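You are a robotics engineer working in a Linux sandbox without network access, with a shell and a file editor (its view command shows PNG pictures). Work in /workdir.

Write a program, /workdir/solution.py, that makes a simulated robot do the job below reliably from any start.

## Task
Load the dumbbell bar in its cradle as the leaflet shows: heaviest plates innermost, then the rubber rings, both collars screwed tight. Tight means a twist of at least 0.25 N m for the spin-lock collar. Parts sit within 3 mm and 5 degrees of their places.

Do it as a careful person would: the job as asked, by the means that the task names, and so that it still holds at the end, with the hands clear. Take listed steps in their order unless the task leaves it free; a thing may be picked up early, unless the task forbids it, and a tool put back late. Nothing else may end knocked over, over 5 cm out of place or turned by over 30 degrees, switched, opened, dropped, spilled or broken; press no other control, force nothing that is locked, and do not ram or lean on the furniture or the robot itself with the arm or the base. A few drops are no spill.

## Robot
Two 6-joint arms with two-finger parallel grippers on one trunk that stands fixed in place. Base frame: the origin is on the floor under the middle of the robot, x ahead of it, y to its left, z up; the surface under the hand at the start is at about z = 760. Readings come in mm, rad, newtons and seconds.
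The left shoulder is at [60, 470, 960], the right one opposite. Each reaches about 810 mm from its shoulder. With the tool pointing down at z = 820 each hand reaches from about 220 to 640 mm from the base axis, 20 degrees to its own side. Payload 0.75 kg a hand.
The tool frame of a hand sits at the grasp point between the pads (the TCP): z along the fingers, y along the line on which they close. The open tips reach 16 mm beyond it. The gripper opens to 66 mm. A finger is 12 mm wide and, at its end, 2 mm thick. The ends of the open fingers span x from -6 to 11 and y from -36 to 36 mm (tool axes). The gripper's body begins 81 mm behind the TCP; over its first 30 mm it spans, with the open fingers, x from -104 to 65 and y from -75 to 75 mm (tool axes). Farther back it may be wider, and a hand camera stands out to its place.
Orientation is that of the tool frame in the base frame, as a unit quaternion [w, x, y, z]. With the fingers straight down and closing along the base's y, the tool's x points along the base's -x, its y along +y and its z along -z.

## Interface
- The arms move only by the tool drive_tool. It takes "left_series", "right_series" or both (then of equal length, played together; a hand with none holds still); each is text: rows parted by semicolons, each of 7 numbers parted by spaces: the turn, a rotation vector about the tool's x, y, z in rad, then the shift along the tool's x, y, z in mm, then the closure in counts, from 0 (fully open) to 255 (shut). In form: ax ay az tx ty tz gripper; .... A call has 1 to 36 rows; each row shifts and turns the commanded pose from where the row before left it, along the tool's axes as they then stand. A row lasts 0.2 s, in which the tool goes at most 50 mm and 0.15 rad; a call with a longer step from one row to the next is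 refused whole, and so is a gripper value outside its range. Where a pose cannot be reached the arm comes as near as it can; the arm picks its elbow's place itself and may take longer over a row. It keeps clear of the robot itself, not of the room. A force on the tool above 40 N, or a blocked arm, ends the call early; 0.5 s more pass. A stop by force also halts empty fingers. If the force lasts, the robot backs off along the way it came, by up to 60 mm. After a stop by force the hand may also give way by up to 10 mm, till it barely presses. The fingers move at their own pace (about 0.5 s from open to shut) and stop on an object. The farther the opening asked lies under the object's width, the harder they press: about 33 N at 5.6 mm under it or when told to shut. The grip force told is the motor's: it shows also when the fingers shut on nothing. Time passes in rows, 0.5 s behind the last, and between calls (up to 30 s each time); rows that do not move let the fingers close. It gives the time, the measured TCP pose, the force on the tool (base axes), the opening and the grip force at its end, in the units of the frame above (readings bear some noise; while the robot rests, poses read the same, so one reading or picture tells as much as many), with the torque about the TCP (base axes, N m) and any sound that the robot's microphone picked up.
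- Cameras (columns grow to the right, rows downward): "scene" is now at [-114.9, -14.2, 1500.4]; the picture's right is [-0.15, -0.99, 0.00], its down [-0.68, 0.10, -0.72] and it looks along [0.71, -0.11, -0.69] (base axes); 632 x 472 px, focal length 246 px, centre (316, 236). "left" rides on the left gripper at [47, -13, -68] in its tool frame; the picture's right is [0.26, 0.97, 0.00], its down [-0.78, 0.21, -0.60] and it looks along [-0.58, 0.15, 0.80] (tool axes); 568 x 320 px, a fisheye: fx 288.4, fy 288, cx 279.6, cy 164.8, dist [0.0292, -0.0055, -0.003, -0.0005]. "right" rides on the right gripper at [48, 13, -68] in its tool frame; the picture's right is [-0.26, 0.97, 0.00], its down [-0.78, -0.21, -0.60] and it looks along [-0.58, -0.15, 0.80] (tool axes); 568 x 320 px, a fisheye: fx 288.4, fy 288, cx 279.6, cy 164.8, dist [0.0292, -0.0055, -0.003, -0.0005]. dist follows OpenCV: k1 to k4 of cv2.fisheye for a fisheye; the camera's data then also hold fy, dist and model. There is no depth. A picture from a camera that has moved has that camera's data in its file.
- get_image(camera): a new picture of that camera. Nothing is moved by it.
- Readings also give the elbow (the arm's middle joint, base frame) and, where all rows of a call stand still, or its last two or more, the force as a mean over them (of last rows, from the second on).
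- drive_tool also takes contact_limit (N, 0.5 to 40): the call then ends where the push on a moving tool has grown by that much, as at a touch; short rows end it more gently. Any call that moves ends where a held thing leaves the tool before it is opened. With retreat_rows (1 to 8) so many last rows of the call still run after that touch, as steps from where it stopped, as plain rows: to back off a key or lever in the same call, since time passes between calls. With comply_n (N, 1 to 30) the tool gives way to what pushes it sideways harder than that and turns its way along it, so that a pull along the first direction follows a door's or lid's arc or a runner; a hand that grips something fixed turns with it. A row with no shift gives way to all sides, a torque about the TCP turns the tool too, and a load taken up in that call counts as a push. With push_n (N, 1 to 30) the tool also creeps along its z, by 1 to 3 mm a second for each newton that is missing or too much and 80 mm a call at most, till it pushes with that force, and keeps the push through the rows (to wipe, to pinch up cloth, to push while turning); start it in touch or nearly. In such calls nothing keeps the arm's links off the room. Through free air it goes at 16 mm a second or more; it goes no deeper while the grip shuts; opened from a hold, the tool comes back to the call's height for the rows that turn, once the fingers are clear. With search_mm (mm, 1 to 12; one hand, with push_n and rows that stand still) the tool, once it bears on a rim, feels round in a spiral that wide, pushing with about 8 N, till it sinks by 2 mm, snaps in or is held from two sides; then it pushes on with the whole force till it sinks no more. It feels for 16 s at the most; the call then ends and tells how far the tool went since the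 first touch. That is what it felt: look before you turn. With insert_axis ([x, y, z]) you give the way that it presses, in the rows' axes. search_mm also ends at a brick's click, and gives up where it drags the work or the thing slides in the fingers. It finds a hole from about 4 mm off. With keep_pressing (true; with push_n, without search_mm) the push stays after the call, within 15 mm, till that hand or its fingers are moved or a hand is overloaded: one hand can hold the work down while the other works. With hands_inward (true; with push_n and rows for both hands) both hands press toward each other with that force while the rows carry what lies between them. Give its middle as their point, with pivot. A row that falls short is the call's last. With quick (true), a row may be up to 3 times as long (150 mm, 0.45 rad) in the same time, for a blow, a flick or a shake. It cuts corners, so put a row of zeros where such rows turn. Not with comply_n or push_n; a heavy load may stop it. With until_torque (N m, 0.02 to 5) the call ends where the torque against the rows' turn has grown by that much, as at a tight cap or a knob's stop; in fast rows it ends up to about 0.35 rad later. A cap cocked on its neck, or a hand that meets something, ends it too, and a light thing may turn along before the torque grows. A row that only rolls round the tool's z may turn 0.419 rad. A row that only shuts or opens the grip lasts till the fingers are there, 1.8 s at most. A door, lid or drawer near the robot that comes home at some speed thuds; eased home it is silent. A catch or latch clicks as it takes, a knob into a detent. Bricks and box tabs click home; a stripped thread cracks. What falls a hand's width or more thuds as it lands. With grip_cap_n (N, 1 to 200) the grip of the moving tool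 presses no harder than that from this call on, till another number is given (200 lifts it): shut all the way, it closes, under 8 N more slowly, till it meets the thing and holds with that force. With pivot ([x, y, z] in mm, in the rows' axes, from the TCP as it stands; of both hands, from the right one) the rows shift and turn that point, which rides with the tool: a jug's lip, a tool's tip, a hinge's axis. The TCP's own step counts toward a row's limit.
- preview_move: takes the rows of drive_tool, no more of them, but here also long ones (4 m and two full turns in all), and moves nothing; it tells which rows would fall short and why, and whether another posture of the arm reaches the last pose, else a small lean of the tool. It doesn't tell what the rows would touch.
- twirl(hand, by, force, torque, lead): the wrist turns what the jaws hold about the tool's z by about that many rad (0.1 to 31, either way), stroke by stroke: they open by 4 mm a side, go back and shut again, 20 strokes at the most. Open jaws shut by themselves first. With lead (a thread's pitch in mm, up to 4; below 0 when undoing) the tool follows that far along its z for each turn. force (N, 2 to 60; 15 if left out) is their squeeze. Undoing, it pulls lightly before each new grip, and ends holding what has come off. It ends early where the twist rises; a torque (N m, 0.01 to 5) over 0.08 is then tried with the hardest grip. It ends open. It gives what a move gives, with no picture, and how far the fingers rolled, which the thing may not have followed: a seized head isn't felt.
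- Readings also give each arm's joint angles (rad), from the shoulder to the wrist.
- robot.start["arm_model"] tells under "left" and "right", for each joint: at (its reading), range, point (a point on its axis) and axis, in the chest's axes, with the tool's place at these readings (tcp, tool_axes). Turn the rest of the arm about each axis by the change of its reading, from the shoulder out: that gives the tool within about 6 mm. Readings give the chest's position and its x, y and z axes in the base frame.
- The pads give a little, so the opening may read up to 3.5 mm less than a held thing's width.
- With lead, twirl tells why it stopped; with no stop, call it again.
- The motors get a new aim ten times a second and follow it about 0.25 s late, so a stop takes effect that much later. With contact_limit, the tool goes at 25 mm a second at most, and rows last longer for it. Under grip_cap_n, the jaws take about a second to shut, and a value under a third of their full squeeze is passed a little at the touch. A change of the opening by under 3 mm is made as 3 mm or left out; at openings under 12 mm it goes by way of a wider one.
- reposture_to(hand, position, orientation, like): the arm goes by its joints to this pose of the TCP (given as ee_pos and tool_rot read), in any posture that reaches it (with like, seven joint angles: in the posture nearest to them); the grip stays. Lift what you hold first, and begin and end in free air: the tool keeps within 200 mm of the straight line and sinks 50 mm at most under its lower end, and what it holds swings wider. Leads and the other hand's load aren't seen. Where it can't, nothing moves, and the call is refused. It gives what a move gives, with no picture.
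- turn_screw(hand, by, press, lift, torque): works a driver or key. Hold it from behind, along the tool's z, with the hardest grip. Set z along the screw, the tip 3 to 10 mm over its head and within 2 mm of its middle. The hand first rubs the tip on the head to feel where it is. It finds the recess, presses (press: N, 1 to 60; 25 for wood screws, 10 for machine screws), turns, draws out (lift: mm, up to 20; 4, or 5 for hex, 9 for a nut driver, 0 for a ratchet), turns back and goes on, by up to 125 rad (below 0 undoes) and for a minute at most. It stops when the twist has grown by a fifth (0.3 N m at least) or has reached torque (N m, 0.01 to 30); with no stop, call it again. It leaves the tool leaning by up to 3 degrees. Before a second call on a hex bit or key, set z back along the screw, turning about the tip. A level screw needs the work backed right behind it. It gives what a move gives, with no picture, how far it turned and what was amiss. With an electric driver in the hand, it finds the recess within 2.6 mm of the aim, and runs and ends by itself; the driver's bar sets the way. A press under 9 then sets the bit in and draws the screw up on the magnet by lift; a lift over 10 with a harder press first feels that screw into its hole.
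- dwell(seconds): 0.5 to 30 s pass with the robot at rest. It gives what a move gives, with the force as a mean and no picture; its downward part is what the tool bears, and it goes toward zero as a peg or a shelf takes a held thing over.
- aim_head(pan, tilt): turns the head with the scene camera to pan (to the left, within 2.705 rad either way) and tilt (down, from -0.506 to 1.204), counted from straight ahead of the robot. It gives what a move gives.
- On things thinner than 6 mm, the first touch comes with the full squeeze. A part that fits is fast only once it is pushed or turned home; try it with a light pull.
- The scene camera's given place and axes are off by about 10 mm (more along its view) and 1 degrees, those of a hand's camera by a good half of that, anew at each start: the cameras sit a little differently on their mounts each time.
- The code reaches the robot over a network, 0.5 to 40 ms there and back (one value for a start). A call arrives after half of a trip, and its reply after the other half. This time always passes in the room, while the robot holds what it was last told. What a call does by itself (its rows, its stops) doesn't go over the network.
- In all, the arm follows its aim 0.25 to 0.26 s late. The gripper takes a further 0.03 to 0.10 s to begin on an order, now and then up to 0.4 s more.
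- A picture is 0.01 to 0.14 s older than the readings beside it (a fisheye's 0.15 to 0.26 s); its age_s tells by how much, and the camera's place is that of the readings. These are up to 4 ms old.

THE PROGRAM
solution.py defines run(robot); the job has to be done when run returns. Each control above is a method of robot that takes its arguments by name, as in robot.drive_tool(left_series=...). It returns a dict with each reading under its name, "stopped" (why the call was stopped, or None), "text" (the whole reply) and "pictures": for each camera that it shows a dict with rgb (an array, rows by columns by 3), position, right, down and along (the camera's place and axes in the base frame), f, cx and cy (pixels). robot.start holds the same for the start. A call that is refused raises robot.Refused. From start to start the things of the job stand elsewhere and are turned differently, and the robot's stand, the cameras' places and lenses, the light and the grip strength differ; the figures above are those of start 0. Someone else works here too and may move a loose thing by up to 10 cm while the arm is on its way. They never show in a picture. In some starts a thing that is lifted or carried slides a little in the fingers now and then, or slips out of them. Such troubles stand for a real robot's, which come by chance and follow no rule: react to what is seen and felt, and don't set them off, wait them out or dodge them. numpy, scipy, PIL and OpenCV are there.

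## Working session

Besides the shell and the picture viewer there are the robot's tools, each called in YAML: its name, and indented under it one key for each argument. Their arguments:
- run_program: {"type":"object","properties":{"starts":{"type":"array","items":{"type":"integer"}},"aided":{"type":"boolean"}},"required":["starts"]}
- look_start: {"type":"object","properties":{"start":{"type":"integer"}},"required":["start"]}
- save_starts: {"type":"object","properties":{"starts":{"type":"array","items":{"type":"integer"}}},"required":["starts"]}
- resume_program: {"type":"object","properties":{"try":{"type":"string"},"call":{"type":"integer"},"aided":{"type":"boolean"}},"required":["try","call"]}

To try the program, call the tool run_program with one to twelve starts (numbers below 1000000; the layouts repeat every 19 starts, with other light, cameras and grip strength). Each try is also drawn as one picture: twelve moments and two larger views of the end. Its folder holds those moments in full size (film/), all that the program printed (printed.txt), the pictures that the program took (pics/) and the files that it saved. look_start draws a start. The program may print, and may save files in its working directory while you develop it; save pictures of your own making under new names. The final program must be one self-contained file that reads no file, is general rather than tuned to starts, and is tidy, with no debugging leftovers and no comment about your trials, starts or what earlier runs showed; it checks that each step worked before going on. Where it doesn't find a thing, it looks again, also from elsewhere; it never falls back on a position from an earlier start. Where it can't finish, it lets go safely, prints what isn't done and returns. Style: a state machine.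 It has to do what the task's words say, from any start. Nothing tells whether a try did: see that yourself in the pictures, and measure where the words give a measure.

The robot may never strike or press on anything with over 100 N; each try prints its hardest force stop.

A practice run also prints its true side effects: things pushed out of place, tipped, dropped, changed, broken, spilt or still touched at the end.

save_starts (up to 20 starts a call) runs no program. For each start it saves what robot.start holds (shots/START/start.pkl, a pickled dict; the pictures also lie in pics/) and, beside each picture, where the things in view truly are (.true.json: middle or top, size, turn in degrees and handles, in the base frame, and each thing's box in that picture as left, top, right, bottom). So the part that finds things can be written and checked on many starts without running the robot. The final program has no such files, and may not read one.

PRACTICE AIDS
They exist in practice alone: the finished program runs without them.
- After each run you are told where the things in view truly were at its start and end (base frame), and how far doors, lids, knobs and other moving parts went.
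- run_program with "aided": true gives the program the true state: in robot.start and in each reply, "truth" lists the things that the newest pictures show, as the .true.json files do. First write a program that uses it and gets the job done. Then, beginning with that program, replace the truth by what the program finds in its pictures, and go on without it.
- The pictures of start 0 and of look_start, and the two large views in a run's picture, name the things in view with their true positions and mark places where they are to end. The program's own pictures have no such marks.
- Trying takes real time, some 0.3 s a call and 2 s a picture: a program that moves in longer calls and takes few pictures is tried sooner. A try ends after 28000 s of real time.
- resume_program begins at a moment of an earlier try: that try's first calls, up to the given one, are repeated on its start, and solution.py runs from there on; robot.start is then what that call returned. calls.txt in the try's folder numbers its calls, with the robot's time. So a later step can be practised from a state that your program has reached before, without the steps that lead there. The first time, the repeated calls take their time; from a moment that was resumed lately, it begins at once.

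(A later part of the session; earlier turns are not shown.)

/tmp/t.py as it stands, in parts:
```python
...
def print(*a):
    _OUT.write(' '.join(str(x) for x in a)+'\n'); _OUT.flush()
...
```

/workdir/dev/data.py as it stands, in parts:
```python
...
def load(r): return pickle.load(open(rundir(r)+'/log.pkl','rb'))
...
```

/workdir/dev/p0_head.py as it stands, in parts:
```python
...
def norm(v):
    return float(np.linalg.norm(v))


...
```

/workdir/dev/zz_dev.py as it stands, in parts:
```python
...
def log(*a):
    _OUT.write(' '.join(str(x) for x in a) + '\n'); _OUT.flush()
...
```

```bash
cd /workdir; cat dev/mk.sh dev/zz_dev.py dev/tr.sh dev/jolt.py dev/hist.py dev/ex3.py dev/ex6.py dev/data.py dev/vz.py dev/sheet.py; ls runs
```

```text
#!/bin/bash
# mk.sh dev|final [RESUME tuple] [extra.py]
cd /workdir/dev
cat p0_head.py p1_motion.py p2_things.py p3a_fit.py p3b_looks.py p3c_eyes.py p4_job.py | grep -v "DEBUG" > ../solution.py
[ "$1" = dev ] && cat zz_dev.py $3 >> ../solution.py
[ -n "$2" ] && echo "RESUME = $2" >> ../solution.py
python3 -m py_compile ../solution.py; python3 -m pyflakes ../solution.py 2>/dev/null | head

# ================================================================ dev only
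import pickle, io, time, traceback
np.set_printoptions(precision=1, suppress=True, linewidth=220)
_OUT = open('out.txt', 'w')
def log(*a):
    _OUT.write(' '.join(str(x) for x in a) + '\n'); _OUT.flush()
class Tap:
    def __init__(s, robot, n=0):
        s.r = robot; s.start = robot.start; s.Refused = robot.Refused; s.n = n; s.log = []; s.tag = ''
        s.truth = robot.start.get('truth'); s.last = robot.start
    def __getattr__(s, name):
        f = getattr(s.r, name)
        def g(**k):
            s.n += 1
            rep = f(**k)
            if 'truth' in rep: s.truth = rep['truth']
            if 'left_ee_pos' in rep: s.last = rep
            e = {a: b for a, b in rep.items() if a != 'pictures'}
            if name == 'get_image':
                e['pic'] = {a: b for a, b in rep['pictures'][k['camera']].items() if a != 'rgb'}; e['read'] = {a: b for a, b in s.last.items() if a not in ('pictures', 'truth', 'text')}
            s.log.append(dict(n=s.n, name=name, args=k, tag=s.tag, rep=e))
            if rep.get('stopped'): log('!! stopped', s.n, rep['stopped'])
            for l in rep.get('text', '').split('\n'):
                if 'sound' in l.lower() or 'heard' in l.lower(): log('!! sound', s.n, l)
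            return rep
        return g
def brief(job):
    T = job.cell.robot.truth
    if not T or job.end is None or job.end.tip is None: return ''
    k = job.kind; name = {RING: 'rubber ring', COLLAR: 'spin-lock collar'}.get(k, 'change plate'); p = job.arm.pose()[0]
    c = [t for t in T if t['name'] == name and abs(t['size'][0] - 2 * k.radius) < 2]
    out = ''
    if c:
        t = min(c, key=lambda t: norm(t['centre'] - p)); out += f"| part {[int(v) for v in t['centre']]} y{t['yaw']:.0f} t{t['tilt']}"
    for nm in ('dumbbell bar', 'loading cradle', 'plate holder'):
        c = [t for t in T if t['name'] == nm]
        if c:
            t = min(c, key=lambda t: norm(t['centre'] - p)); out += f" {nm.split()[1]} {[int(v) for v in t['centre']]} y{t['yaw']:.0f} t{t['tilt']}"
    return out
DEBUG = None
FITS = []
_fo = fit_outlines
def fit_outlines(view, build, spread):
    f = _fo(view, build, spread); FITS.append(f); return f
def sup(f): return f'{f.support():.2f}/{len(f.hits)} ' + ' '.join(f'{l[:3]}{f.support(l):.2f}' for l in sorted(set(f.looks)))
def tpart(kind, p):
    T = JOB.cell.robot.truth or []; name = {RING: 'rubber ring', COLLAR: 'spin-lock collar'}.get(kind, 'change plate')
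    c = [np.array(t['centre']) for t in T if t['name'] == name and abs(t['size'][0] - 2 * kind.radius) < 2]
    return min(c, key=lambda c: norm(c - p)) if c else np.full(3, np.nan)
def tbar(end):
    b = [t for t in JOB.cell.robot.truth or [] if t['name'] == 'dumbbell bar']
    if not b: return np.full(3, np.nan), np.full(3, np.nan)
    a = np.radians(b[0]['yaw']); u = np.array([np.cos(a), np.sin(a), 0]); u *= np.sign(u[1]) * end.side
    return np.array(b[0]['centre']), u
def wrap(cls, name, after, static=False):
    f = getattr(cls, name)
    def g(*a, **k):
        FITS.clear(); r = None
        try: r = f(*a, **k); return r
        finally:
            try: after(r, *a)
            except Exception: log(traceback.format_exc())
    setattr(cls, name, staticmethod(g) if static else g)
def _part(nm): return lambda r, s, end, part, *a: log(f'   {nm} #{JOB.cell.robot.n}', 'NONE' if r is None else f'moved {r.centre - part.centre} err {r.centre - tpart(r.kind, r.centre)} n {r.normal * 57}', '|', ' ; '.join(sup(f) for f in FITS))
wrap(Eyes, 'find', _part('find')); wrap(Eyes, 'refine', _part('refine'))
wrap(Eyes, 'fit_held', lambda r, view, held: log(f'   held #{JOB.cell.robot.n} w={JOB.arm.width}', 'NONE' if r is None else f'{r.centre} n {(r.normal - held.normal) * 57} err {view.tcp + view.tool @ r.centre - tpart(r.kind, view.tcp)}', '|', ' ; '.join(sup(f) for f in FITS)), True)
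def _bar(r, view, end, *a):
    B, u = tbar(end); f = FITS[-1]
    log(f'   bar #{JOB.cell.robot.n} {"NONE " if r is None else ""}moved {f.values[:3]} err {end.tip - B - u * BAR_HALF} ax {end.axis * 57} slack', np.array([d - k.home for k, d in end.loaded.items()]), 'true', np.array([(tpart(k, end.point(d)) - B) @ u - k.home for k, d in end.loaded.items()]), '|', sup(f))
wrap(Eyes, 'fit_bar', _bar, True)
wrap(Eyes, 'survey', lambda r, s, ends: log('   survey', [(e.tip, e.outward * 57, {k.look: p.centre for k, p in e.waiting.items()}) for e in ends if e.tip is not None]))
wrap(Eyes, 'calibrate', lambda r, s, arm: log('   calib', [(f.values[:3], sup(f)) for f in FITS]))
wrap(Arm, 'press', lambda r, s, place, tool, spot, force: log(f'      press #{JOB.cell.robot.n} f={norm(force):.1f} d={JOB.end.distance(s.pose(spot)[0]):.1f} miss={s.pose(spot)[0] - place}', brief(JOB)))
wrap(Arm, 'roll', lambda r, s, q, angle, force: (r is None or r > 0.17 or angle > 2.09) and log(f'      roll #{JOB.cell.robot.n} {angle * 57.3:.0f} w={s.width} twist={r if r is None else round(r, 2)} lag={(s.aim - s.q)[5] * 1000:.0f} F={s.reading("ft_force")}', brief(JOB)))
class _P(pickle.Pickler):
    def persistent_id(s, o):
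        if isinstance(o, type) and globals().get(o.__name__) is o: return ('cls', o.__name__)
        if isinstance(o, Tap): return ('tap',)
        if isinstance(o, Kind): return ('kind', ORDER.index(o))
def _dump(o):
    b = io.BytesIO(); _P(b).dump(o); return b.getvalue()
def _load(b, tap):
    class U(pickle.Unpickler):
        def persistent_load(s, i): return globals()[i[1]] if i[0] == 'cls' else tap if i[0] == 'tap' else ORDER[i[1]]
    return U(io.BytesIO(b)).load()
RESUME = None
def run(robot):
    global JOB
    tap = Tap(robot); snaps = {}; t0 = time.time()
    if RESUME:
        tap.n = RESUME[1]
        job = _load(pickle.load(open(f'/workdir/runs/{RESUME[0]}/snaps.pkl', 'rb'))[RESUME[1]], tap)
        if 'left_ee_pos' in robot.start: job.cell.reply = robot.start
        tap.last = job.cell.reply
        if len(RESUME) > 2: job.state = RESUME[2]
    else: job = Job(tap)
    JOB = job
    try:
        while job.state:
            job.cell.reply = {k: v for k, v in job.cell.reply.items() if k != 'pictures'}
            snaps.setdefault(tap.n, _dump(job))
            log(f'== call {tap.n} t={job.cell.reply["time_s"]:.0f} real={time.time() - t0:.0f} {job.state}', job.end and job.end.arm.name, job.kind and job.kind.name)
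            tap.tag = f'{job.state} {job.kind.name}'; job.state = job.advance()
            if job.state in ('recover', 'give_up'): log('!! TROUBLE', job.trouble, brief(job))
    except Exception:
        log(traceback.format_exc()); print('EXC', traceback.format_exc().splitlines()[-1])
    finally:
        log(f'== end call {tap.n} real={time.time() - t0:.0f}')
        pickle.dump(tap.log, open('log.pkl', 'wb')); pickle.dump(job.eyes.mounts, open('mounts.pkl', 'wb')); pickle.dump(snaps, open('snaps.pkl', 'wb'))
#!/bin/bash
# tr.sh run [context]  -> lines before each trouble
for d in "$@"; do echo "#### $d"; grep -v "      press" runs/$d/out.txt | grep -B${B:-3} '^!!' | cut -c1-${W:-220}; done
import sys,glob,os; sys.path.insert(0,'/workdir/dev')
from data import *
import numpy as np
NM={128:'R',113:'B',93:'Y',68:'G',49:'r',55:'C'}
def stack(T):
    b=[t for t in T if t['name']=='dumbbell bar']
    if not b: return None,None
    B=np.array(b[0]['centre']); a=np.radians(b[0]['yaw']); u=np.array([np.cos(a),np.sin(a),0]); u*=np.sign(u[1])
    S={}
    for t in T:
        if t['name'] in('change plate','rubber ring','spin-lock collar'):
            v=np.array(t['centre'])-B; d=v@u
            if abs(d)<150 and np.linalg.norm(v-u*d)<30: S[('L' if d>0 else 'R')+NM.get(int(round(t['size'][0])),'?')]=(abs(d),v[2])
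    return b[0],S
for r in sys.argv[1:]:
  for d in sorted(glob.glob(f'/workdir/runs/{r}*')):
    if not os.path.exists(d+'/log.pkl'): continue
    prev=None; last=-9
    for e in pickle.load(open(d+'/log.pkl','rb')):
        T=e['rep'].get('truth')
        if not T: continue
        b,S=stack(T)
        if b is None: continue
        if prev:
            pb,P=prev
            jump=[k for k in S if k in P and P[k][0]<135 and abs(P[k][1])<2.5 and (S[k][0]-P[k][0]>2.5 or abs(S[k][1]-P[k][1])>3)]
            if (jump or abs(b['tilt']-pb['tilt'])>8 and 'screw' not in e['tag'] or e['rep'].get('stopped')) and e['n']>last+2:
                last=e['n']; print(os.path.basename(d),e['n'],e['tag'],'STOP' if e['rep'].get('stopped') else '',{k:int(round(v[0])) for k,v in sorted(P.items(),key=lambda kv:(kv[0][0],kv[1][0]))},'->',{k:int(round(S[k][0])) for k in jump},pb['tilt'],b['tilt'])
        prev=b,S
import sys,glob,os; sys.path.insert(0,'/workdir/dev')
sys.argv,args=sys.argv[:1],sys.argv[1:]
from jolt import *
side=args[0]
for r in args[1:]:
  for d in sorted(glob.glob(f'/workdir/runs/{r}*')):
    if not os.path.exists(d+'/log.pkl'): continue
    out=[];prev=None
    for e in pickle.load(open(d+'/log.pkl','rb')):
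        T=e['rep'].get('truth')
        if not T: continue
        b,S=stack(T)
        if b is None or side+'B' not in S or side+'R' not in S: continue
        H={'R':80,'B':90,'Y':100,'G':110}
        s=tuple(int(round(S[side+k][0]-H[k])) if side+k in S and S[side+k][0]-H[k]<9 else None for k in 'RBYG')
        s=','.join('' if v is None else str(v) for v in s).rstrip(',')+(f"t{b['tilt']}" if b['tilt'] else '')
        if s!=prev: out.append(f"{e['n']}:{s}")
        prev=s
    print(os.path.basename(d),' '.join(out[:34]))
HEIGHT, OPEN = 4, 50
def _st(job):
    T = job.cell.robot.truth
    return ' '.join(f"{int(t['size'][0])}:{t['centre'][1]:.0f},{t['centre'][2]:.0f},y{t['yaw']:.0f},t{t['tilt']}" for t in T if (t['name'] == 'change plate' and t['centre'][0] > 450) or t['name'] == 'dumbbell bar')
def _ex(self):
    arm, end = self.arm, self.end
    kind, tool = end.outermost, fork_grip(end.outward, 45)
    arm.jaws(OPEN, wait=False)
    arm.move(end.point(BAR_HALF + 45) + UP * 70, tool, FINGERTIPS)
    arm.move(end.point(BAR_HALF + 25) + UP * 15, tool, FINGERTIPS, pace=20)
    self.see_bar(7.0, 3.0)
    tool = fork_grip(end.axis, 45)
    origin = end.point(end.loaded[kind] + kind.thickness / 2 + 5) + UP * HEIGHT
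    arm.move(origin, tool, FINGERTIPS, pace=10, within=2)
    self.slide(FINGERTIPS, tool, origin, -end.outward, 5 + end.slack - 4, 1.5, 4)
    log(_st(self))
    step = np.linalg.lstsq(arm.chain.forward(arm.q, FINGERTIPS)[2], np.r_[-end.outward, ORIGIN], rcond=None)[0]
    for i in range(26):
        arm.send([arm.aim + step * 0.7], rest=0)
        log(i, f'{end.distance(arm.pose(FINGERTIPS)[0]):.1f}', arm.reading('ft_force'), _st(self))
Job.ex = _ex
Job.recover = lambda self: None
PLAY = 6.0
_push = Job.push
def _p(self):
    if self.end.side < 0 and self.end.outermost is BLUE:
        _ex(self)
        self.arm.move(self.end.point(BAR_HALF + 45) + UP * 70, None, FINGERTIPS)
        self.park(self.end)
        self.end = self.ends[0]
        log('LEFT')
        _ex(self)
        return None
    return _push(self)
Job.push = _p
import glob,pickle,os,cv2
def rundir(r): return glob.glob(f'/workdir/runs/{r}*')[0]
def load(r): return pickle.load(open(rundir(r)+'/log.pkl','rb'))
def pics(r):
    d=rundir(r); f=sorted((x for x in glob.glob(d+'/pics/*.png') if not os.path.basename(x).startswith('000_')),key=lambda x:int(os.path.basename(x).split('_')[0]))
    L=[e for e in load(r) if e['name']=='get_image']
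    if len(f)!=len(L): print('count mismatch',len(f),len(L)); f=f[-len(L):] if len(f)>len(L) else f
    for e,x in zip(L,f): e['file']=x; e['cam']=e['args']['camera']; e['run']=r
    return L[:len(f)]
def picture(e):
    p=dict(e['rep']['pic']); p['rgb']=cv2.imread(e['file'])[:,:,::-1].copy(); return p
import sys,os; sys.path.insert(0,'/workdir/dev')
from data import *
from scipy.ndimage import gaussian_filter1d, maximum_filter1d, correlate1d
DEBUG=[]
def log(*a): pass
for f in ('p0_head','p1_motion','p2_things','p3a_fit','p3b_looks','p3c_eyes'):
    if os.path.exists(f'/workdir/dev/{f}.py'): exec(compile(open(f'/workdir/dev/{f}.py').read(),f+'.py','exec'))
np.set_printoptions(precision=1,suppress=True,linewidth=220)
def tool_pose(read,h): return np.array(read[h+'_ee_pos']), Rotation.from_quat(np.roll(read[h+'_tool_rot'],-1)).as_matrix()
def overlay(view,pts,text='',sc=1.0,flip=True,crop=None):
    im=cv2.resize(view.rgb[:,:,::-1].astype(np.uint8),None,fx=sc,fy=sc,interpolation=cv2.INTER_CUBIC if sc>=1 else cv2.INTER_AREA)
    for P in pts:
        for p in (P+0.5)*sc-0.5:
            x,y=int(round(p[0])),int(round(p[1]))
            if 0<=x<im.shape[1] and 0<=y<im.shape[0]: im[y,x]=(255,0,255); im[y,max(x-1,0)]=(255,255,0)
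    if flip: im=im[::-1,::-1].copy()
    if crop: im=im[int(crop[1]*sc):int(crop[3]*sc),int(crop[0]*sc):int(crop[2]*sc)].copy()
    cv2.putText(im,text,(3,12),0,0.4,(0,255,255),1); return im
def sheet(ims,cols,name='a'):
    ims=list(ims)
    while len(ims)%cols: ims.append(np.zeros_like(ims[0]))
    cv2.imwrite(f'/workdir/view/{name}.png',np.vstack([np.hstack(ims[i:i+cols]) for i in range(0,len(ims),cols)]))
_P,CAL=pickle.load(open('/workdir/dev/fing.pkl','rb'))
KIND={k.name:k for k in ORDER}
def startno(r): return int(rundir(r).split('start')[1])
def hview(e):
    v=View(picture(e)); h=e['cam']; p,R=tool_pose(e['rep']['read'],h); w=e['rep']['read'][h+'_grip_width']; c=CAL[(startno(e['run']),h)]
    Rot=rotation(R@c[3:]); v.axes=v.axes@Rot; v.origin=v.origin-Rot.T@R@c[:3]; v.p,v.R,v.w=p,R,w
    v.fingers=[Solid(p+c@R.T) for sec in (FINGER_END,FINGER_ROOT) for c in finger_corners(sec,w)]
    v.block(v.fingers); v.tcp,v.tool=p,R
    return v
def tkind(e):
    for k in ORDER:
        if e['tag'].endswith(' '+k.name): return k
def truth_part(e,k,p):
    name={RING:'rubber ring',COLLAR:'spin-lock collar'}.get(k,'change plate')
    c=[t for t in e['rep']['truth'] if t['name']==name and abs(t['size'][0]-2*k.radius)<2]
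    return np.array(min(c,key=lambda t:norm(t['centre']-p))['centre']) if c else None
def truth_bar(e):
    b=[t for t in e['rep']['truth'] if t['name']=='dumbbell bar']
    if not b: return None
    b=b[0]; a=np.radians(b['yaw']); u=np.array([np.cos(a),np.sin(a),0]); u*=np.sign(u[1])*(1 if e['cam']=='left' else -1)
    B=np.array(b['centre']); loaded={}
    for k in ORDER:
        c=truth_part(e,k,B+u*110)
        if c is not None and norm(across(c-B,u))<4 and 0<(c-B)@u<150: loaded[k]=(c-B)@u
    return B+u*BAR_HALF,u,loaded
RUNS=['012','014_start0','014_start2','014_start11','014_start13']
def select(rx,runs=RUNS):
    import re
    return [e for r in runs for e in pics(r) if e['cam']!='scene' and re.search(rx,e['cam']+' '+e['tag'])]
def with_G(keys,x,fn):
    old={k:G[k] for k in keys}
    for k,d in zip(keys,x): G[k]=old[k]+d
    try: return fn()
    finally: G.update(old)
def show(v,f,text='',sc=1.5,box=None,P=None,hits=None):
    P=np.vstack(DEBUG) if P is None else P; hits=f.hits if hits is None else hits
    im=overlay(v,[P[hits]],'',sc=sc,flip=False)
    for p in P[~hits]: cv2.circle(im,tuple(((p+.5)*sc-.5).round().astype(int)),1,(255,255,255),-1)
    if v.lens is not None: im=im[::-1,::-1]
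    if box: im=im[:,int(box[0]*sc):int(box[1]*sc)]
    im=im.copy(); cv2.putText(im,text,(3,12),0,0.45,(0,255,255),1); return im
#!/usr/bin/env python3
"""sheet.py RUN regex cols scale [first last (call numbers)] -> view/a.png ; regex on 'cam tag'"""
import sys,cv2,numpy as np,re
sys.path.insert(0,'/workdir/dev')
from data import pics
run,rx,cols,sc=sys.argv[1],sys.argv[2],int(sys.argv[3]),float(sys.argv[4])
a,b=(int(sys.argv[5]),int(sys.argv[6])) if len(sys.argv)>5 else (0,1e9)
ims=[]
for r in run.split(','):
  for e in pics(r):
    if not(a<=e['n']<=b and re.search(rx,e['cam']+' '+e['tag'])): continue
    im=cv2.imread(e['file'])
    im=im[::-1,::-1].copy() if e['cam']!='scene' else im[60:380,32:600].copy()
    im=cv2.resize(im,None,fx=sc,fy=sc,interpolation=cv2.INTER_CUBIC if sc>1 else cv2.INTER_AREA)
    cv2.putText(im,f"{r} {e['n']} {e['cam'][0]} {e['tag']}",(4,14),0,0.45,(0,255,255),1); ims.append(im)
print(len(ims))
while len(ims)%cols: ims.append(np.zeros_like(ims[0]))
cv2.imwrite('/workdir/view/a.png',np.vstack([np.hstack(ims[i:i+cols]) for i in range(0,len(ims),cols)]))
002_start1
003_start0
004_start0
005_start0
006_start0
007_start0
008_start0
009_start0
010_start11
011_start0
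012_start0
013_start0
014_start0
014_start11
014_start13
014_start2
015_start0
016_start2
017_start0
017_start11
017_start13
017_start2
018_start11
019_start0
020_start0
021_start0
022_start0
023_start0
024_start0
```

```bash
cd /workdir; cat > dev/spin.py <<'E'
import sys,glob,os; sys.path.insert(0,'/workdir/dev')
from data import *
import numpy as np
NM={128:'R',113:'B',93:'Y',68:'G',49:'r',55:'C'}
def stack(T):
    b=[t for t in T if t['name']=='dumbbell bar']
    if not b: return None,None
    B=np.array(b[0]['centre']); a=np.radians(b[0]['yaw']); u=np.array([np.cos(a),np.sin(a),0]); u*=np.sign(u[1])
    S={}
    for t in T:
        if t['name'] in('change plate','rubber ring','spin-lock collar'):
            v=np.array(t['centre'])-B; d=v@u
            if abs(d)<150 and np.linalg.norm(v-u*d)<30: S[('L' if d>0 else 'R')+NM.get(int(round(t['size'][0])),'?')]=(abs(d),t)
    return b[0],S
for r in sys.argv[1:]:
  for d in sorted(glob.glob(f'/workdir/runs/{r}*')):
    if not os.path.exists(d+'/log.pkl'): continue
    seen=set(); hist=[]
    for e in pickle.load(open(d+'/log.pkl','rb')):
        T=e['rep'].get('truth')
        if not T: continue
        b,S=stack(T)
        if b is None: continue
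        for s in 'LR':
            for a,c in ('RB','BY','YG'):
                if s+a in S and s+c in S and S[s+c][0]-S[s+a][0]<14 and s+c not in seen:
                    seen.add(s+c); f=lambda t:f"y{t['yaw']:.0f}t{t['tilt']}"
                    hist.append(f"{s}{c}@{e['n']} {f(S[s+a][1])}/{f(S[s+c][1])} bar {f(b)}")
    print(os.path.basename(d),' | '.join(hist))
E
python3 dev/spin.py 012 014 017 019 02; python3 dev/jolt.py 012 014 017 019 02 | cut -c1-200; python3 - <<'E'
import sys; sys.path.insert(0,'/workdir/dev')
from data import *
L=load('017_start0'); T=[e for e in L if e['rep'].get('truth')][100]['rep']['truth']
for t in T[:5]: print(t)
E
grep -h -i "force" runs/0{17,19,2}*/printed.txt | head -20
```

```text
012_start0 LB@246 y34t90/y22t91 bar y-89t0 | RB@331 y3t90/y163t90 bar y-89t0 | LY@405 y20t91/y-173t90 bar y-87t22
014_start0 LB@183 y12t90/y-165t89 bar y-90t0 | RB@237 y-6t90/y161t90 bar y-90t0
014_start11 LB@181 y180t90/y176t90 bar y-90t0
014_start13 
014_start2 LB@179 y4t90/y8t90 bar y-90t0 | RB@244 y0t90/y0t90 bar y-90t0 | LY@307 y1t90/y-180t90 bar y-90t0 | RY@359 y0t90/y1t90 bar y-90t0 | LG@411 y-180t90/y-2t90 bar y-90t0 | RG@464 y0t90/y0t90 bar y-90t0
017_start0 LB@178 y-178t90/y5t90 bar y-90t0 | RB@245 y0t90/y179t90 bar y-90t0 | LY@336 y-1t90/y179t90 bar y-91t19 | RY@395 y179t90/y-1t90 bar y-91t21 | LG@449 y-178t90/y17t90 bar y-91t22 | RG@498 y-1t90/y6t90 bar y-91t22
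017_start11 LB@182 y-179t90/y1t90 bar y-90t0
017_start13 LB@174 y-172t90/y38t90 bar y-90t0 | RB@251 y163t91/y155t91 bar y-90t0 | LY@315 y8t90/y8t90 bar y-91t0 | RY@379 y174t90/y0t90 bar y-90t0 | LG@442 y3t90/y10t90 bar y-90t0 | RG@493 y-1t90/y175t90 bar y-90t0
017_start2 LB@189 y5t90/y9t90 bar y-90t0 | RB@253 y-17t89/y171t90 bar y-90t0 | LY@353 y-1t90/y179t90 bar y-91t0 | RY@403 y178t90/y-2t90 bar y-92t0 | LG@472 y179t90/y8t90 bar y-91t0 | RG@530 y-1t90/y123t90 bar y-92t0
019_start0 LB@235 y-180t90/y1t90 bar y-90t0 | RB@247 y0t90/y176t90 bar y-90t0
020_start0 LB@235 y-180t90/y1t90 bar y-90t0 | RB@251 y0t90/y173t90 bar y-90t0
021_start0 LB@212 y-178t90/y-1t90 bar y-90t0 | RB@247 y0t90/y0t90 bar y-90t0
022_start0 LB@235 y-180t90/y1t90 bar y-90t0 | RB@246 y0t90/y-2t90 bar y-90t0
023_start0 LB@235 y-180t90/y1t90 bar y-90t0 | RB@246 y-31t85/y-55t83 bar y-90t11
024_start0 LB@179 y-171t90/y8t90 bar y-90t0 | RB@236 y-5t90/y173t90 bar y-90t0
012_start0 332   {'LR': 80, 'LB': 90, 'RR': 81, 'RB': 94} -> {'LR': 94, 'LB': 109} 0 22
014_start0 240  STOP {'LR': 81, 'LB': 91, 'RR': 80, 'RB': 91} -> {'LR': 90, 'LB': 102, 'RB': 100, 'RR': 84} 0 3
014_start13 23  STOP {} -> {} 0 0
017_start0 246 push 0.75 kg plate  {'LR': 82, 'LB': 92, 'RR': 80, 'RB': 92} -> {'LR': 83, 'LB': 93, 'RB': 92, 'RR': 81} 0 17
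017_start11 221 carry 0.75 kg plate STOP {'LR': 81, 'LB': 91, 'RR': 80} -> {} 0 0
017_start11 259 carry 0.75 kg plate STOP {'LR': 81, 'LB': 91, 'RR': 80} -> {} 0 0
017_start11 263 carry 0.75 kg plate STOP {'LR': 81, 'LB': 91, 'RR': 80} -> {} 0 0
017_start13 304 thread 0.5 kg plate  {'LR': 83, 'LB': 93, 'LY': 120, 'RR': 81, 'RB': 91} -> {'LY': 126} 0 0
017_start13 368 thread 0.5 kg plate  {'LR': 82, 'LB': 92, 'LY': 102, 'RR': 84, 'RB': 94, 'RY': 120} -> {'RY': 123} 0 0
017_start2 256 push 0.75 kg plate STOP {'LR': 81, 'LB': 91, 'RR': 82, 'RB': 92} -> {} 0 0
019_start0 257 ex 0.75 kg plate STOP {'LR': 82, 'LB': 92, 'RR': 80, 'RB': 90} -> {'RB': 93, 'RR': 83} 0 4
020_start0 258 ex 0.75 kg plate STOP {'LR': 82, 'LB': 92, 'RR': 80, 'RB': 91} -> {'LR': 88, 'LB': 99} 0 16
021_start0 250 ex 0.75 kg plate  {'LR': 82, 'LB': 92, 'RR': 80, 'RB': 93} -> {'LR': 86, 'LB': 96, 'RB': 88, 'RR': 78} 0 14
022_start0 251 ex 0.75 kg plate STOP {'LR': 80, 'LB': 90, 'RR': 81, 'RB': 92} -> {} 0 1
023_start0 246 ex 0.75 kg plate  {'LR': 82, 'LB': 92, 'RR': 80, 'RB': 97} -> {'RB': 96, 'RR': 83} 0 11
024_start0 245 push 0.75 kg plate  {'LR': 82, 'LB': 96, 'RR': 81, 'RB': 91} -> {'LR': 86} 0 17
{'name': 'change plate', 'centre': [348.0, 327.0, 815.0], 'size': [93.0, 93.0, 10.0], 'yaw': 85.0, 'tilt': 90, 'foot_top_z': [769.0, 862.0]}
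{'name': 'change plate', 'centre': [524.0, 102.0, 849.0], 'size': [128.0, 128.0, 10.0], 'yaw': 178.0, 'tilt': 90, 'foot_top_z': [783.0, 914.0]}
{'name': 'rubber ring', 'centre': [349.0, 189.0, 794.0], 'size': [49.0, 49.0, 5.0], 'yaw': 85.0, 'tilt': 90, 'foot_top_z': [769.0, 818.0]}
{'name': 'change plate', 'centre': [349.0, 143.0, 803.0], 'size': [68.0, 68.0, 10.0], 'yaw': 85.0, 'tilt': 90, 'foot_top_z': [769.0, 837.0]}
{'name': 'change plate', 'centre': [349.0, 97.0, 825.0], 'size': [113.0, 113.0, 10.0], 'yaw': 85.0, 'tilt': 90, 'foot_top_z': [769.0, 882.0]}
Trouble in carry: the right arm was stopped: stopped in row 7 (right hand): the force on the tool passed its limit at 40 N (the readings are from after the stop); the commanded pose is now the measured one
Trouble in carry: the right arm was stopped: stopped in row 6 (right hand): the force on the tool passed its limit at 40 N (the readings are from after the stop); the commanded pose is now the measured one
Trouble in carry: the right arm was stopped: stopped in row 3 (right hand): the force on the tool passed its limit at 40 N (the readings are from after the stop); the commanded pose is now the measured one
Trouble in carry: the right arm was stopped: stopped in row 3 (right hand): the force on the tool passed its limit at 40 N (the readings are from after the stop); the commanded pose is now the measured one
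Trouble in push: the right arm was stopped: stopped in row 1 (right hand): the force on the tool passed its limit at 40 N (the readings are from after the stop); the commanded pose is now the measured one
Trouble in ex: the right arm was stopped: stopped in row 1 (right hand): the force on the tool passed its limit at 40 N (the readings are from after the stop); the commanded pose is now the measured one
Trouble in ex: the right arm was stopped: stopped in row 1 (right hand): the force on the tool passed its limit at 40 N (the readings are from after the stop); the commanded pose is now the measured one
Trouble in ex: the right arm was stopped: stopped in row 1 (right hand): the force on the tool passed its limit at 40 N (the readings are from after the stop); the commanded pose is now the measured one
```

```bash
cd /workdir; sed -i 's|f=lambda t:f"y{t\[.yaw.\]:.0f}t{t\[.tilt.\]}"|f=lambda t:f"{np.sign(np.cos(np.radians(t['"'"'yaw'"'"'])))*(np.degrees(np.arcsin(min((t['"'"'foot_top_z'"'"'][1]-t['"'"'foot_top_z'"'"'][0])/t['"'"'size'"'"'][0]/2**.5,1)))-45):.0f}"|' dev/spin.py; sed -i 's| bar {f(b)}||' dev/spin.py; python3 dev/spin.py 012 014 017 019 02; grep -il "hardest" runs/*/* 2>/dev/null | head; ls runs/022_start0; grep -v "      press" runs/022_start0/out.txt | tail -25 | cut -c1-220
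```

```text
012_start0 LB@246 1/3 | RB@331 1/-1 | LY@405 3/-21
014_start0 LB@183 3/-3 | RB@237 2/-1
014_start11 LB@181 -16/-1
014_start13 
014_start2 LB@179 1/2 | RB@244 1/2 | LY@307 1/-17 | RY@359 1/17 | LG@411 -17/2 | RG@464 17/2
017_start0 LB@178 -2/1 | RB@245 3/-1 | LY@336 3/-16 | RY@395 -4/18 | LG@449 -19/1 | RG@498 19/1
017_start11 LB@182 -8/2
017_start13 LB@174 -4/0 | RB@251 -4/-1 | LY@315 2/1 | RY@379 -8/17 | LG@442 1/2 | RG@493 17/-2
017_start2 LB@189 1/2 | RB@253 3/-1 | LY@353 3/-17 | RY@403 -32/17 | LG@472 -17/2 | RG@530 16/-0
019_start0 LB@235 -1/1 | RB@247 3/-1
020_start0 LB@235 -1/1 | RB@251 3/-1
021_start0 LB@212 -1/1 | RB@247 3/16
022_start0 LB@235 -1/1 | RB@246 3/2
023_start0 LB@235 -1/1 | RB@246 8/4
024_start0 LB@179 -1/2 | RB@236 4/-1
runs/006_start0/log.pkl
runs/014_start0/log.pkl
runs/014_start13/log.pkl
runs/017_start11/log.pkl
runs/017_start11/snaps.pkl
runs/017_start2/log.pkl
runs/017_start2/snaps.pkl
runs/018_start11/log.pkl
runs/018_start11/snaps.pkl
runs/019_start0/log.pkl
calls.txt
film
film.png
log.pkl
mounts.pkl
out.txt
pics
printed.txt
snaps.pkl
solution.py
== call 234 t=297 real=0 ex right 0.75 kg plate
   bar #237 moved [-8.3  0.4 -5.9] err [-5.5  2.2 -3.7] ax [  1.2 -57.    1.6] slack [ 0.2 26. ] true [ 0. 27.] | 0.92/268 blu0.97 met0.81 red0.89
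128:102,849,y179,t90 113:112,849,y0,t90 113:-73,849,y-2,t90 128:-60,849,y0,t90 296:20,850,y-90,t0
0 97.3 [-9.2, -7.4, 2.0] 128:102,849,y179,t90 113:112,849,y0,t90 113:-72,849,y-2,t90 128:-60,849,y0,t90 296:20,850,y-90,t0
1 97.2 [-6.5, -6.7, 1.5] 128:102,849,y179,t90 113:112,849,y0,t90 113:-72,849,y-2,t90 128:-60,849,y0,t90 296:20,850,y-90,t0
2 95.5 [-7.3, -6.3, 1.5] 128:102,849,y179,t90 113:112,849,y0,t90 113:-70,849,y-1,t90 128:-60,849,y0,t90 296:20,850,y-90,t0
3 96.7 [-8.7, -7.4, 1.0] 128:100,849,y179,t90 113:110,849,y0,t90 113:-72,849,y-159,t89 128:-61,849,y-177,t89 296:20,850,y-90,t0
!! stopped 251 stopped in row 1 (right hand): the force on the tool passed its limit at 40 N (the readings are from after the stop); the commanded pose is now the measured one
!! TROUBLE the right arm was stopped: stopped in row 1 (right hand): the force on the tool passed its limit at 40 N (the readings are from after the stop); the commanded pose is now the measured one | part [523, -73, 849
== call 251 t=315 real=22 recover right 0.75 kg plate
== end call 251 real=22
```

```bash
cd /workdir; cat dev/ex4.py; grep "^== " runs/017_start0/out.txt | sed -n 1,36p | cut -c1-70 | paste - - ; grep -h -o ".\{0,80\}hardest.\{0,80\}" -a runs/019_start0/log.pkl | head -3
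```

```text
def _ex0(self):
    arm, end = self.arm, self.end
    at, tool = arm.pose(arm.spot)
    arm.move(at, rotation(tool[:, 1] * np.radians(-8)) @ tool, arm.spot)
    self.aim(); self.thread()
    return 'ex'
Job.ex0 = _ex0
== call 0 t=0 real=0 wake left 1 kg plate	== call 16 t=17 real=17 survey left 1 kg plate
== call 18 t=19 real=22 sight_bar left 1 kg plate	== call 20 t=25 real=27 recover left 1 kg plate
== call 22 t=29 real=29 recover left 1 kg plate	== call 25 t=34 real=32 survey left 1 kg plate
== call 27 t=36 real=37 sight_bar left 1 kg plate	== call 29 t=42 real=43 find left 1 kg plate
== call 31 t=47 real=47 grasp left 1 kg plate	== call 39 t=57 real=57 lift left 1 kg plate
== call 41 t=59 real=60 carry left 1 kg plate	== call 45 t=66 real=70 aim left 1 kg plate
== call 50 t=70 real=79 thread left 1 kg plate	== call 70 t=88 real=101 push left 1 kg plate
== call 74 t=97 real=108 step_done left 1 kg plate	== call 75 t=101 real=111 sight_bar right 1 kg plate
== call 77 t=105 real=115 find right 1 kg plate	== call 79 t=109 real=118 grasp right 1 kg plate
== call 89 t=121 real=130 lift right 1 kg plate	== call 91 t=123 real=134 carry right 1 kg plate
== call 95 t=130 real=143 aim right 1 kg plate	== call 103 t=137 real=157 thread right 1 kg plate
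== call 121 t=154 real=187 push right 1 kg plate	== call 125 t=163 real=196 step_done right 1 kg plate
== call 126 t=167 real=199 sight_bar left 0.75 kg plate	== call 128 t=171 real=204 find left 0.75 kg plate
== call 130 t=175 real=209 grasp left 0.75 kg plate	== call 137 t=183 real=218 lift left 0.75 kg plate
== call 139 t=184 real=223 carry left 0.75 kg plate	== call 143 t=192 real=235 aim left 0.75 kg plate
== call 152 t=200 real=252 thread left 0.75 kg plate	== call 166 t=213 real=275 push left 0.75 kg plate
== call 182 t=232 real=300 step_done left 0.75 kg plate	== call 183 t=236 real=303 sight_bar right 0.75 kg plate
== call 185 t=240 real=308 push right 0.75 kg plate	== call 196 t=254 real=325 find right 0.75 kg plate
stops so far: 1, the hardest at 40 N
1, the hardest at 40 N
```

```bash
cd /workdir; for r in 017_start0 017_start2 017_start13; do echo "## $r"; awk '/^== /{s=$0} /find #|refine #|held #/{ if (s ~ /collar|ring/) print substr($0,1,190)}' runs/$r/out.txt | cut -c1-170; done | head -70; python3 dev/sheet.py 017_start0,017_start2 '(find|grasp) collar' 4 0.7
```

```text
## 017_start0
   find #511 moved [-31.1 -13.1   1.7] err [2.3 1.1 1.2] n [ 3.3 56.9  0.8] | 0.75/86 bla0.91 met0.61
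   refine #513 moved [ 2.3 -6.5  1.7] err [ 4.6 -5.4  2.9] n [ 3.6 56.8  2.7] | 0.81/103 bla0.88 met0.70
   refine #516 moved [-3.9  0.4 -1. ] err [ 0.7 -5.1  1.9] n [ 3.4 56.8  2.9] | 0.85/121 bla0.94 met0.68
   held #520 w=4.3 [ 3.7  0.2 31.9] n [ 0.4 -0.  -0.3] err [ 0.8 -4.4  2.5] | 0.53/124 bla0.66 met0.33
   held #525 w=4.3 [ 3.7  0.1 31.7] n [-0.2 -0.  -0.3] err [ 0.1 -3.9  2.4] | 0.48/123 bla0.61 met0.30 ; 0.46/122 bla0.59 met0.28 ; 0.48/120 bla0.59 met0.32 ; 0.30/118 bl
   held #527 w=4.3 [ 3.7  0.2 31.4] n [ 0.1 -0.  -0. ] err [-0.  -3.5  2.8] | 0.52/124 bla0.60 met0.39 ; 0.50/123 bla0.60 met0.35 ; 0.50/121 bla0.57 met0.39 ; 0.35/118 bl
   held #533 w=4.3 [ 3.6  0.4 33.1] n [ 0.  -0.  -0.1] err [ 1.5 -3.3  1.2] | 0.54/123 bla0.60 met0.44
   find #563 NONE | 0.70/54 bla0.48 met0.80 ; 0.45/81 bla0.23 met0.54
   find #565 moved [-21.7  82.5   1.2] err [ 4.9 -3.3  0.7] n [ -5.2 -56.8  -0.1] | 0.76/35 bla0.70 met0.72 ; 0.36/86 bla0.09 met0.51
   find #567 moved [ 6.9  1.1 -3.9] err [11.8 -2.2 -3.1] n [ -1.3 -57.   -1.2] | 0.67/86 bla0.89 met0.51 ; 0.54/86 bla0.34 met0.63
   find #569 moved [-5.4  0.1  7.2] err [ 6.4 -2.1  4.1] n [ -1. -57.   1.] | 0.96/86 bla0.89 met0.95 ; 0.49/86 bla0.60 met0.40
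   find #577 moved [ 0.7 -2.3 -2.6] err [ 7.1 -4.4  1.5] n [  0.1 -57.    0.4] | 0.71/86 bla0.91 met0.54 ; 0.47/86 bla0.29 met0.56
   refine #579 moved [5.3 8.3 1.5] err [12.4  3.9  2.9] n [  1.1 -57.    0.3] | 0.73/106 bla0.85 met0.58
   refine #582 moved [-1.5 -0.3 -2.1] err [10.9  3.6  0.9] n [  1.3 -57.   -0.2] | 0.77/126 bla0.83 met0.65
   held #588 w=4.3 [ 8.9  0.3 24.6] n [0.4 0.  0.3] err [2.2 3.7 4.5] | 0.66/133 bla0.67 met0.61
   find #627 moved [-2.2 -6.1 -0.2] err [ 6.8 -3.5  0.6] n [ -0.2 -57.    0.7] | 0.73/86 bla0.89 met0.60 ; 0.54/86 bla0.49 met0.54
   refine #629 moved [2.4 7.3 3.3] err [9.2 3.8 3.9] n [  0.4 -57.    0.7] | 0.78/106 bla0.91 met0.61
   refine #632 moved [-3.4  0.6 -0.1] err [5.8 4.4 3.8] n [  0.1 -57.    0.5] | 0.77/126 bla0.91 met0.54
   held #636 w=4.3 [ 6.5  0.2 30.2] n [ 0.2  0.  -0. ] err [2.7 4.3 4.1] | 0.69/131 bla0.71 met0.61
   held #641 w=4.3 [ 6.5  0.2 29.5] n [ 0.2  0.  -0.2] err [1.6 3.2 3.4] | 0.63/131 bla0.66 met0.54
   held #643 w=4.3 [ 6.6  0.1 29.6] n [ 0.1  0.  -0. ] err [1.2 2.6 2.8] | 0.60/131 bla0.66 met0.47
   held #645 w=4.3 [ 6.6  0.2 29.4] n [-0.   0.  -0.2] err [1.  2.7 3.5] | 0.61/131 bla0.69 met0.47
   find #670 moved [-2.5 -7.8 -1.2] err [ 5.2 -4.4  2.6] n [  0.8 -57.    0.7] | 0.82/86 bla0.91 met0.72 ; 0.53/86 bla0.40 met0.58
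   refine #672 moved [6.4 7.7 1.5] err [11.7  3.3  4.1] n [  0.4 -57.    1. ] | 0.74/105 bla0.89 met0.56
   refine #675 moved [-0.7  0.  -2.1] err [11.   3.3  2. ] n [  0.9 -57.    0.7] | 0.66/126 bla0.87 met0.35
   held #679 w=4.3 [ 7.3 -0.1 30.3] n [0.6 0.  0.4] err [5.5 3.4 0.9] | 0.63/131 bla0.62 met0.60
   held #684 w=4.3 [ 7.4 -0.2 29.2] n [0.4 0.  0. ] err [4.1 2.3 0.5] | 0.62/134 bla0.61 met0.60
   find #707 moved [-2.8 -9.1 -0.7] err [ 6.2 -4.8  1.3] n [  0.5 -57.    1.4] | 0.79/86 bla0.89 met0.68 ; 0.49/86 bla0.31 met0.58 ; 0.58/86 bla0.29 met0.74
   refine #709 moved [0.3 9.1 4.1] err [6.5 4.3 5.4] n [  1.  -57.    0.8] | 0.75/108 bla0.91 met0.54
   refine #712 moved [-3.8  0.2 -1.1] err [2.7 4.5 4.3] n [  0.9 -57.    0.6] | 0.78/127 bla0.95 met0.51
   held #716 w=4.3 [ 2.8  0.4 31.8] n [0.2 0.  0.5] err [2.8 4.3 4.1] | 0.66/128 bla0.66 met0.63
   held #721 w=4.3 [ 2.7  0.3 31.3] n [ 0.1 -0.  -0.3] err [1.7 2.8 3.6] | 0.64/129 bla0.63 met0.61
   held #723 w=4.3 [ 2.7  0.3 31.5] n [-0.  -0.  -0.1] err [1.4 2.6 3.2] | 0.62/128 bla0.65 met0.54
   held #725 w=4.3 [ 2.7  0.2 31.4] n [ 0.2  0.  -0.1] err [1.  2.  3.3] | 0.61/128 bla0.66 met0.51
   find #764 NONE | 0.21/132 chr0.21 ; 0.21/132 chr0.21 ; 0.42/142 chr0.41 met0.38 ; 0.39/142 chr0.40 met0.23
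   find #766 NONE | 0.22/132 chr0.22 ; 0.22/132 chr0.22 ; 0.37/143 chr0.38 met0.21 ; 0.43/141 chr0.40 met0.67
   find #768 moved [-33.4  86.9   4.3] err [0.9 9.2 4.8] n [ 2.1 56.9  1.4] | 0.58/132 chr0.58 ; 0.60/132 chr0.60 ; 0.26/102 chr0.26 ; 0.14/132 chr0.14 ; 0.50/143 chr0.48
   refine #770 moved [-2.7 -7.  -4.3] err [-1.8  2.2  0.5] n [ 3.4 56.9  1.5] | 0.66/142 chr0.64 met0.77
   refine #772 moved [-0.1 -3.4 -0.8] err [-1.9 -1.2 -0.3] n [ 3.7 56.9  0.8] | 0.68/150 chr0.64 met0.81
   held #778 w=49.7 [-2.7 -0.6  2.9] n [0.5 0.  0.8] err [-1.9 -2.  -1.1] | 0.82/121 chr0.80 met0.82
   held #783 w=49.7 [-2.7 -0.6  2.8] n [ 0.3 -0.2  0.5] err [-2.4 -2.1 -2.2] | 0.83/122 chr0.80 met0.86
   held #785 w=49.7 [-2.7 -0.6  2.8] n [-0.1 -0.  -0.1] err [-1.4 -1.8 -1.2] | 0.87/122 chr0.85 met0.86
   held #787 w=49.7 [-2.7 -0.6  2.8] n [0.  0.2 0.1] err [-2.2 -1.  -1.7] | 0.87/122 chr0.85 met0.86
   find #1074 NONE | 0.39/132 chr0.39 ; 0.52/70 chr0.52 ; 0.13/102 chr0.13 ; 0.13/20 chr0.06 met0.20
   find #1076 moved [-26.6 -58.7   7.1] err [-1.  -7.6  7.6] n [  0.6 -57.    0.7] | 0.44/132 chr0.44 ; 0.60/59 chr0.60 ; 0.11/102 chr0.11 ; 0.24/34 chr0.18 met0.43
   find #1078 NONE | 0.56/141 chr0.53 met0.75 ; 0.54/139 chr0.52 met0.70 ; 0.19/132 chr0.19 ; 0.27/98 chr0.27
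   find #1080 NONE | 0.52/134 chr0.53 met0.18 ; 0.48/72 chr0.48 ; 0.17/85 chr0.17 ; 0.31/29 chr0.19 met0.43
   find #1095 moved [-2.1 -2.  -4.6] err [-3.  -9.6  3. ] n [ -0.5 -57.    1.8] | 0.58/132 chr0.58 ; 0.58/132 chr0.58 ; 0.25/132 chr0.25 ; 0.22/75 chr0.22
   refine #1097 moved [-1.1  9.  -3. ] err [-4.2 -0.6 -0. ] n [  0.2 -57.    0.8] | 0.65/145 chr0.61 met0.81
   refine #1099 moved [ 0.5  4.1 -0.1] err [-3.6  3.5 -0.1] n [  0.9 -57.    0.5] | 0.65/153 chr0.62 met0.75
   held #1105 w=50.0 [-2.   0.3  3. ] n [ 0.3 -1.2  0.6] err [-3.3  3.2 -1.3] | 0.84/127 chr0.83 met0.77
   held #1110 w=50.0 [-2.2  0.3  3.1] n [ 0.1 -0.   0.1] err [-3.4  2.5 -3.1] | 0.84/126 chr0.81 met0.88
   held #1112 w=50.0 [-2.1  0.3  3. ] n [ 0.  -0.2  0. ] err [-3.4  2.2 -2.1] | 0.88/127 chr0.87 met0.85
   held #1114 w=50.0 [-2.1  0.3  3. ] n [-0.1 -0.1 -0.1] err [-3.   2.  -1.8] | 0.86/127 chr0.83 met0.88
## 017_start2
   find #539 moved [ -2.  -17.4   1.2] err [3.9 0.5 0.7] n [-2.  57.   0.1] | 0.73/86 bla0.91 met0.58 ; 0.44/86 bla0.34 met0.47
   refine #541 moved [-4.1 -4.   1.5] err [-0.2 -3.5  2.2] n [-1.4 57.   1.5] | 0.89/112 bla0.93 met0.79
   refine #544 moved [-1.   0.4 -1.1] err [-1.2 -3.1  1.1] n [-1.5 57.   0.8] | 0.78/129 bla0.91 met0.56
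   held #548 w=4.3 [ 4.2  0.1 30.7] n [ 0.  -0.  -1.4] err [-1.8 -3.5  1.6] | 0.68/136 bla0.66 met0.68
   held #553 w=4.3 [ 4.1  0.  30.9] n [-0.   0.   0.1] err [-2.1 -3.8  2.5] | 0.66/135 bla0.67 met0.61
   held #555 w=4.3 [ 4.1 -0.  30.7] n [-0.  0.  0.] err [-1.5 -3.   2.6] | 0.64/135 bla0.65 met0.58
   held #558 w=4.3 [ 4.1  0.  31. ] n [0.2 0.  0.1] err [-1.8 -3.   1.4] | 0.61/136 bla0.65 met0.53
   find #594 moved [ 1.  61.5  0.2] err [  5.3 -17.3  -0.3] n [ -2.  -56.9   1.6] | 0.79/86 bla0.86 met0.70 ; 0.32/66 bla0.15 met0.40 ; 0.44/86 bla0.34 met0.47
   find #596 moved [2.3 3.4 0.3] err [  7.5 -13.9   0. ] n [ -2.2 -56.9   1.7] | 0.76/86 bla0.91 met0.63 ; 0.47/86 bla0.43 met0.47 ; 0.28/77 bla0.00 met0.43 ; 0.61/86 bla
   refine #598 moved [3.8 8.7 2.1] err [11.4 -5.1  2.2] n [ -2.8 -56.9   0.4] | 0.73/104 bla0.89 met0.54
   refine #601 moved [-3.2  1.8 -0.9] err [ 8.2 -3.4  1.3] n [ -2.9 -56.9   0.2] | 0.75/121 bla0.90 met0.53
   held #605 w=4.3 [ 3.6 -0.1 30.1] n [0.4 0.  0.2] err [ 6.8 -2.4  1.1] | 0.58/126 bla0.64 met0.47
   held #610 w=4.3 [ 3.7  0.  29.8] n [-0.3 -0.  -0.5] err [ 4.2 -3.3 -0.5] | 0.63/126 bla0.64 met0.58
   held #612 w=4.3 [ 3.8  0.  29.4] n [ 0.   0.  -0.2] err [ 4.3 -2.8  0.6] | 0.60/126 bla0.64 met0.53
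24
```

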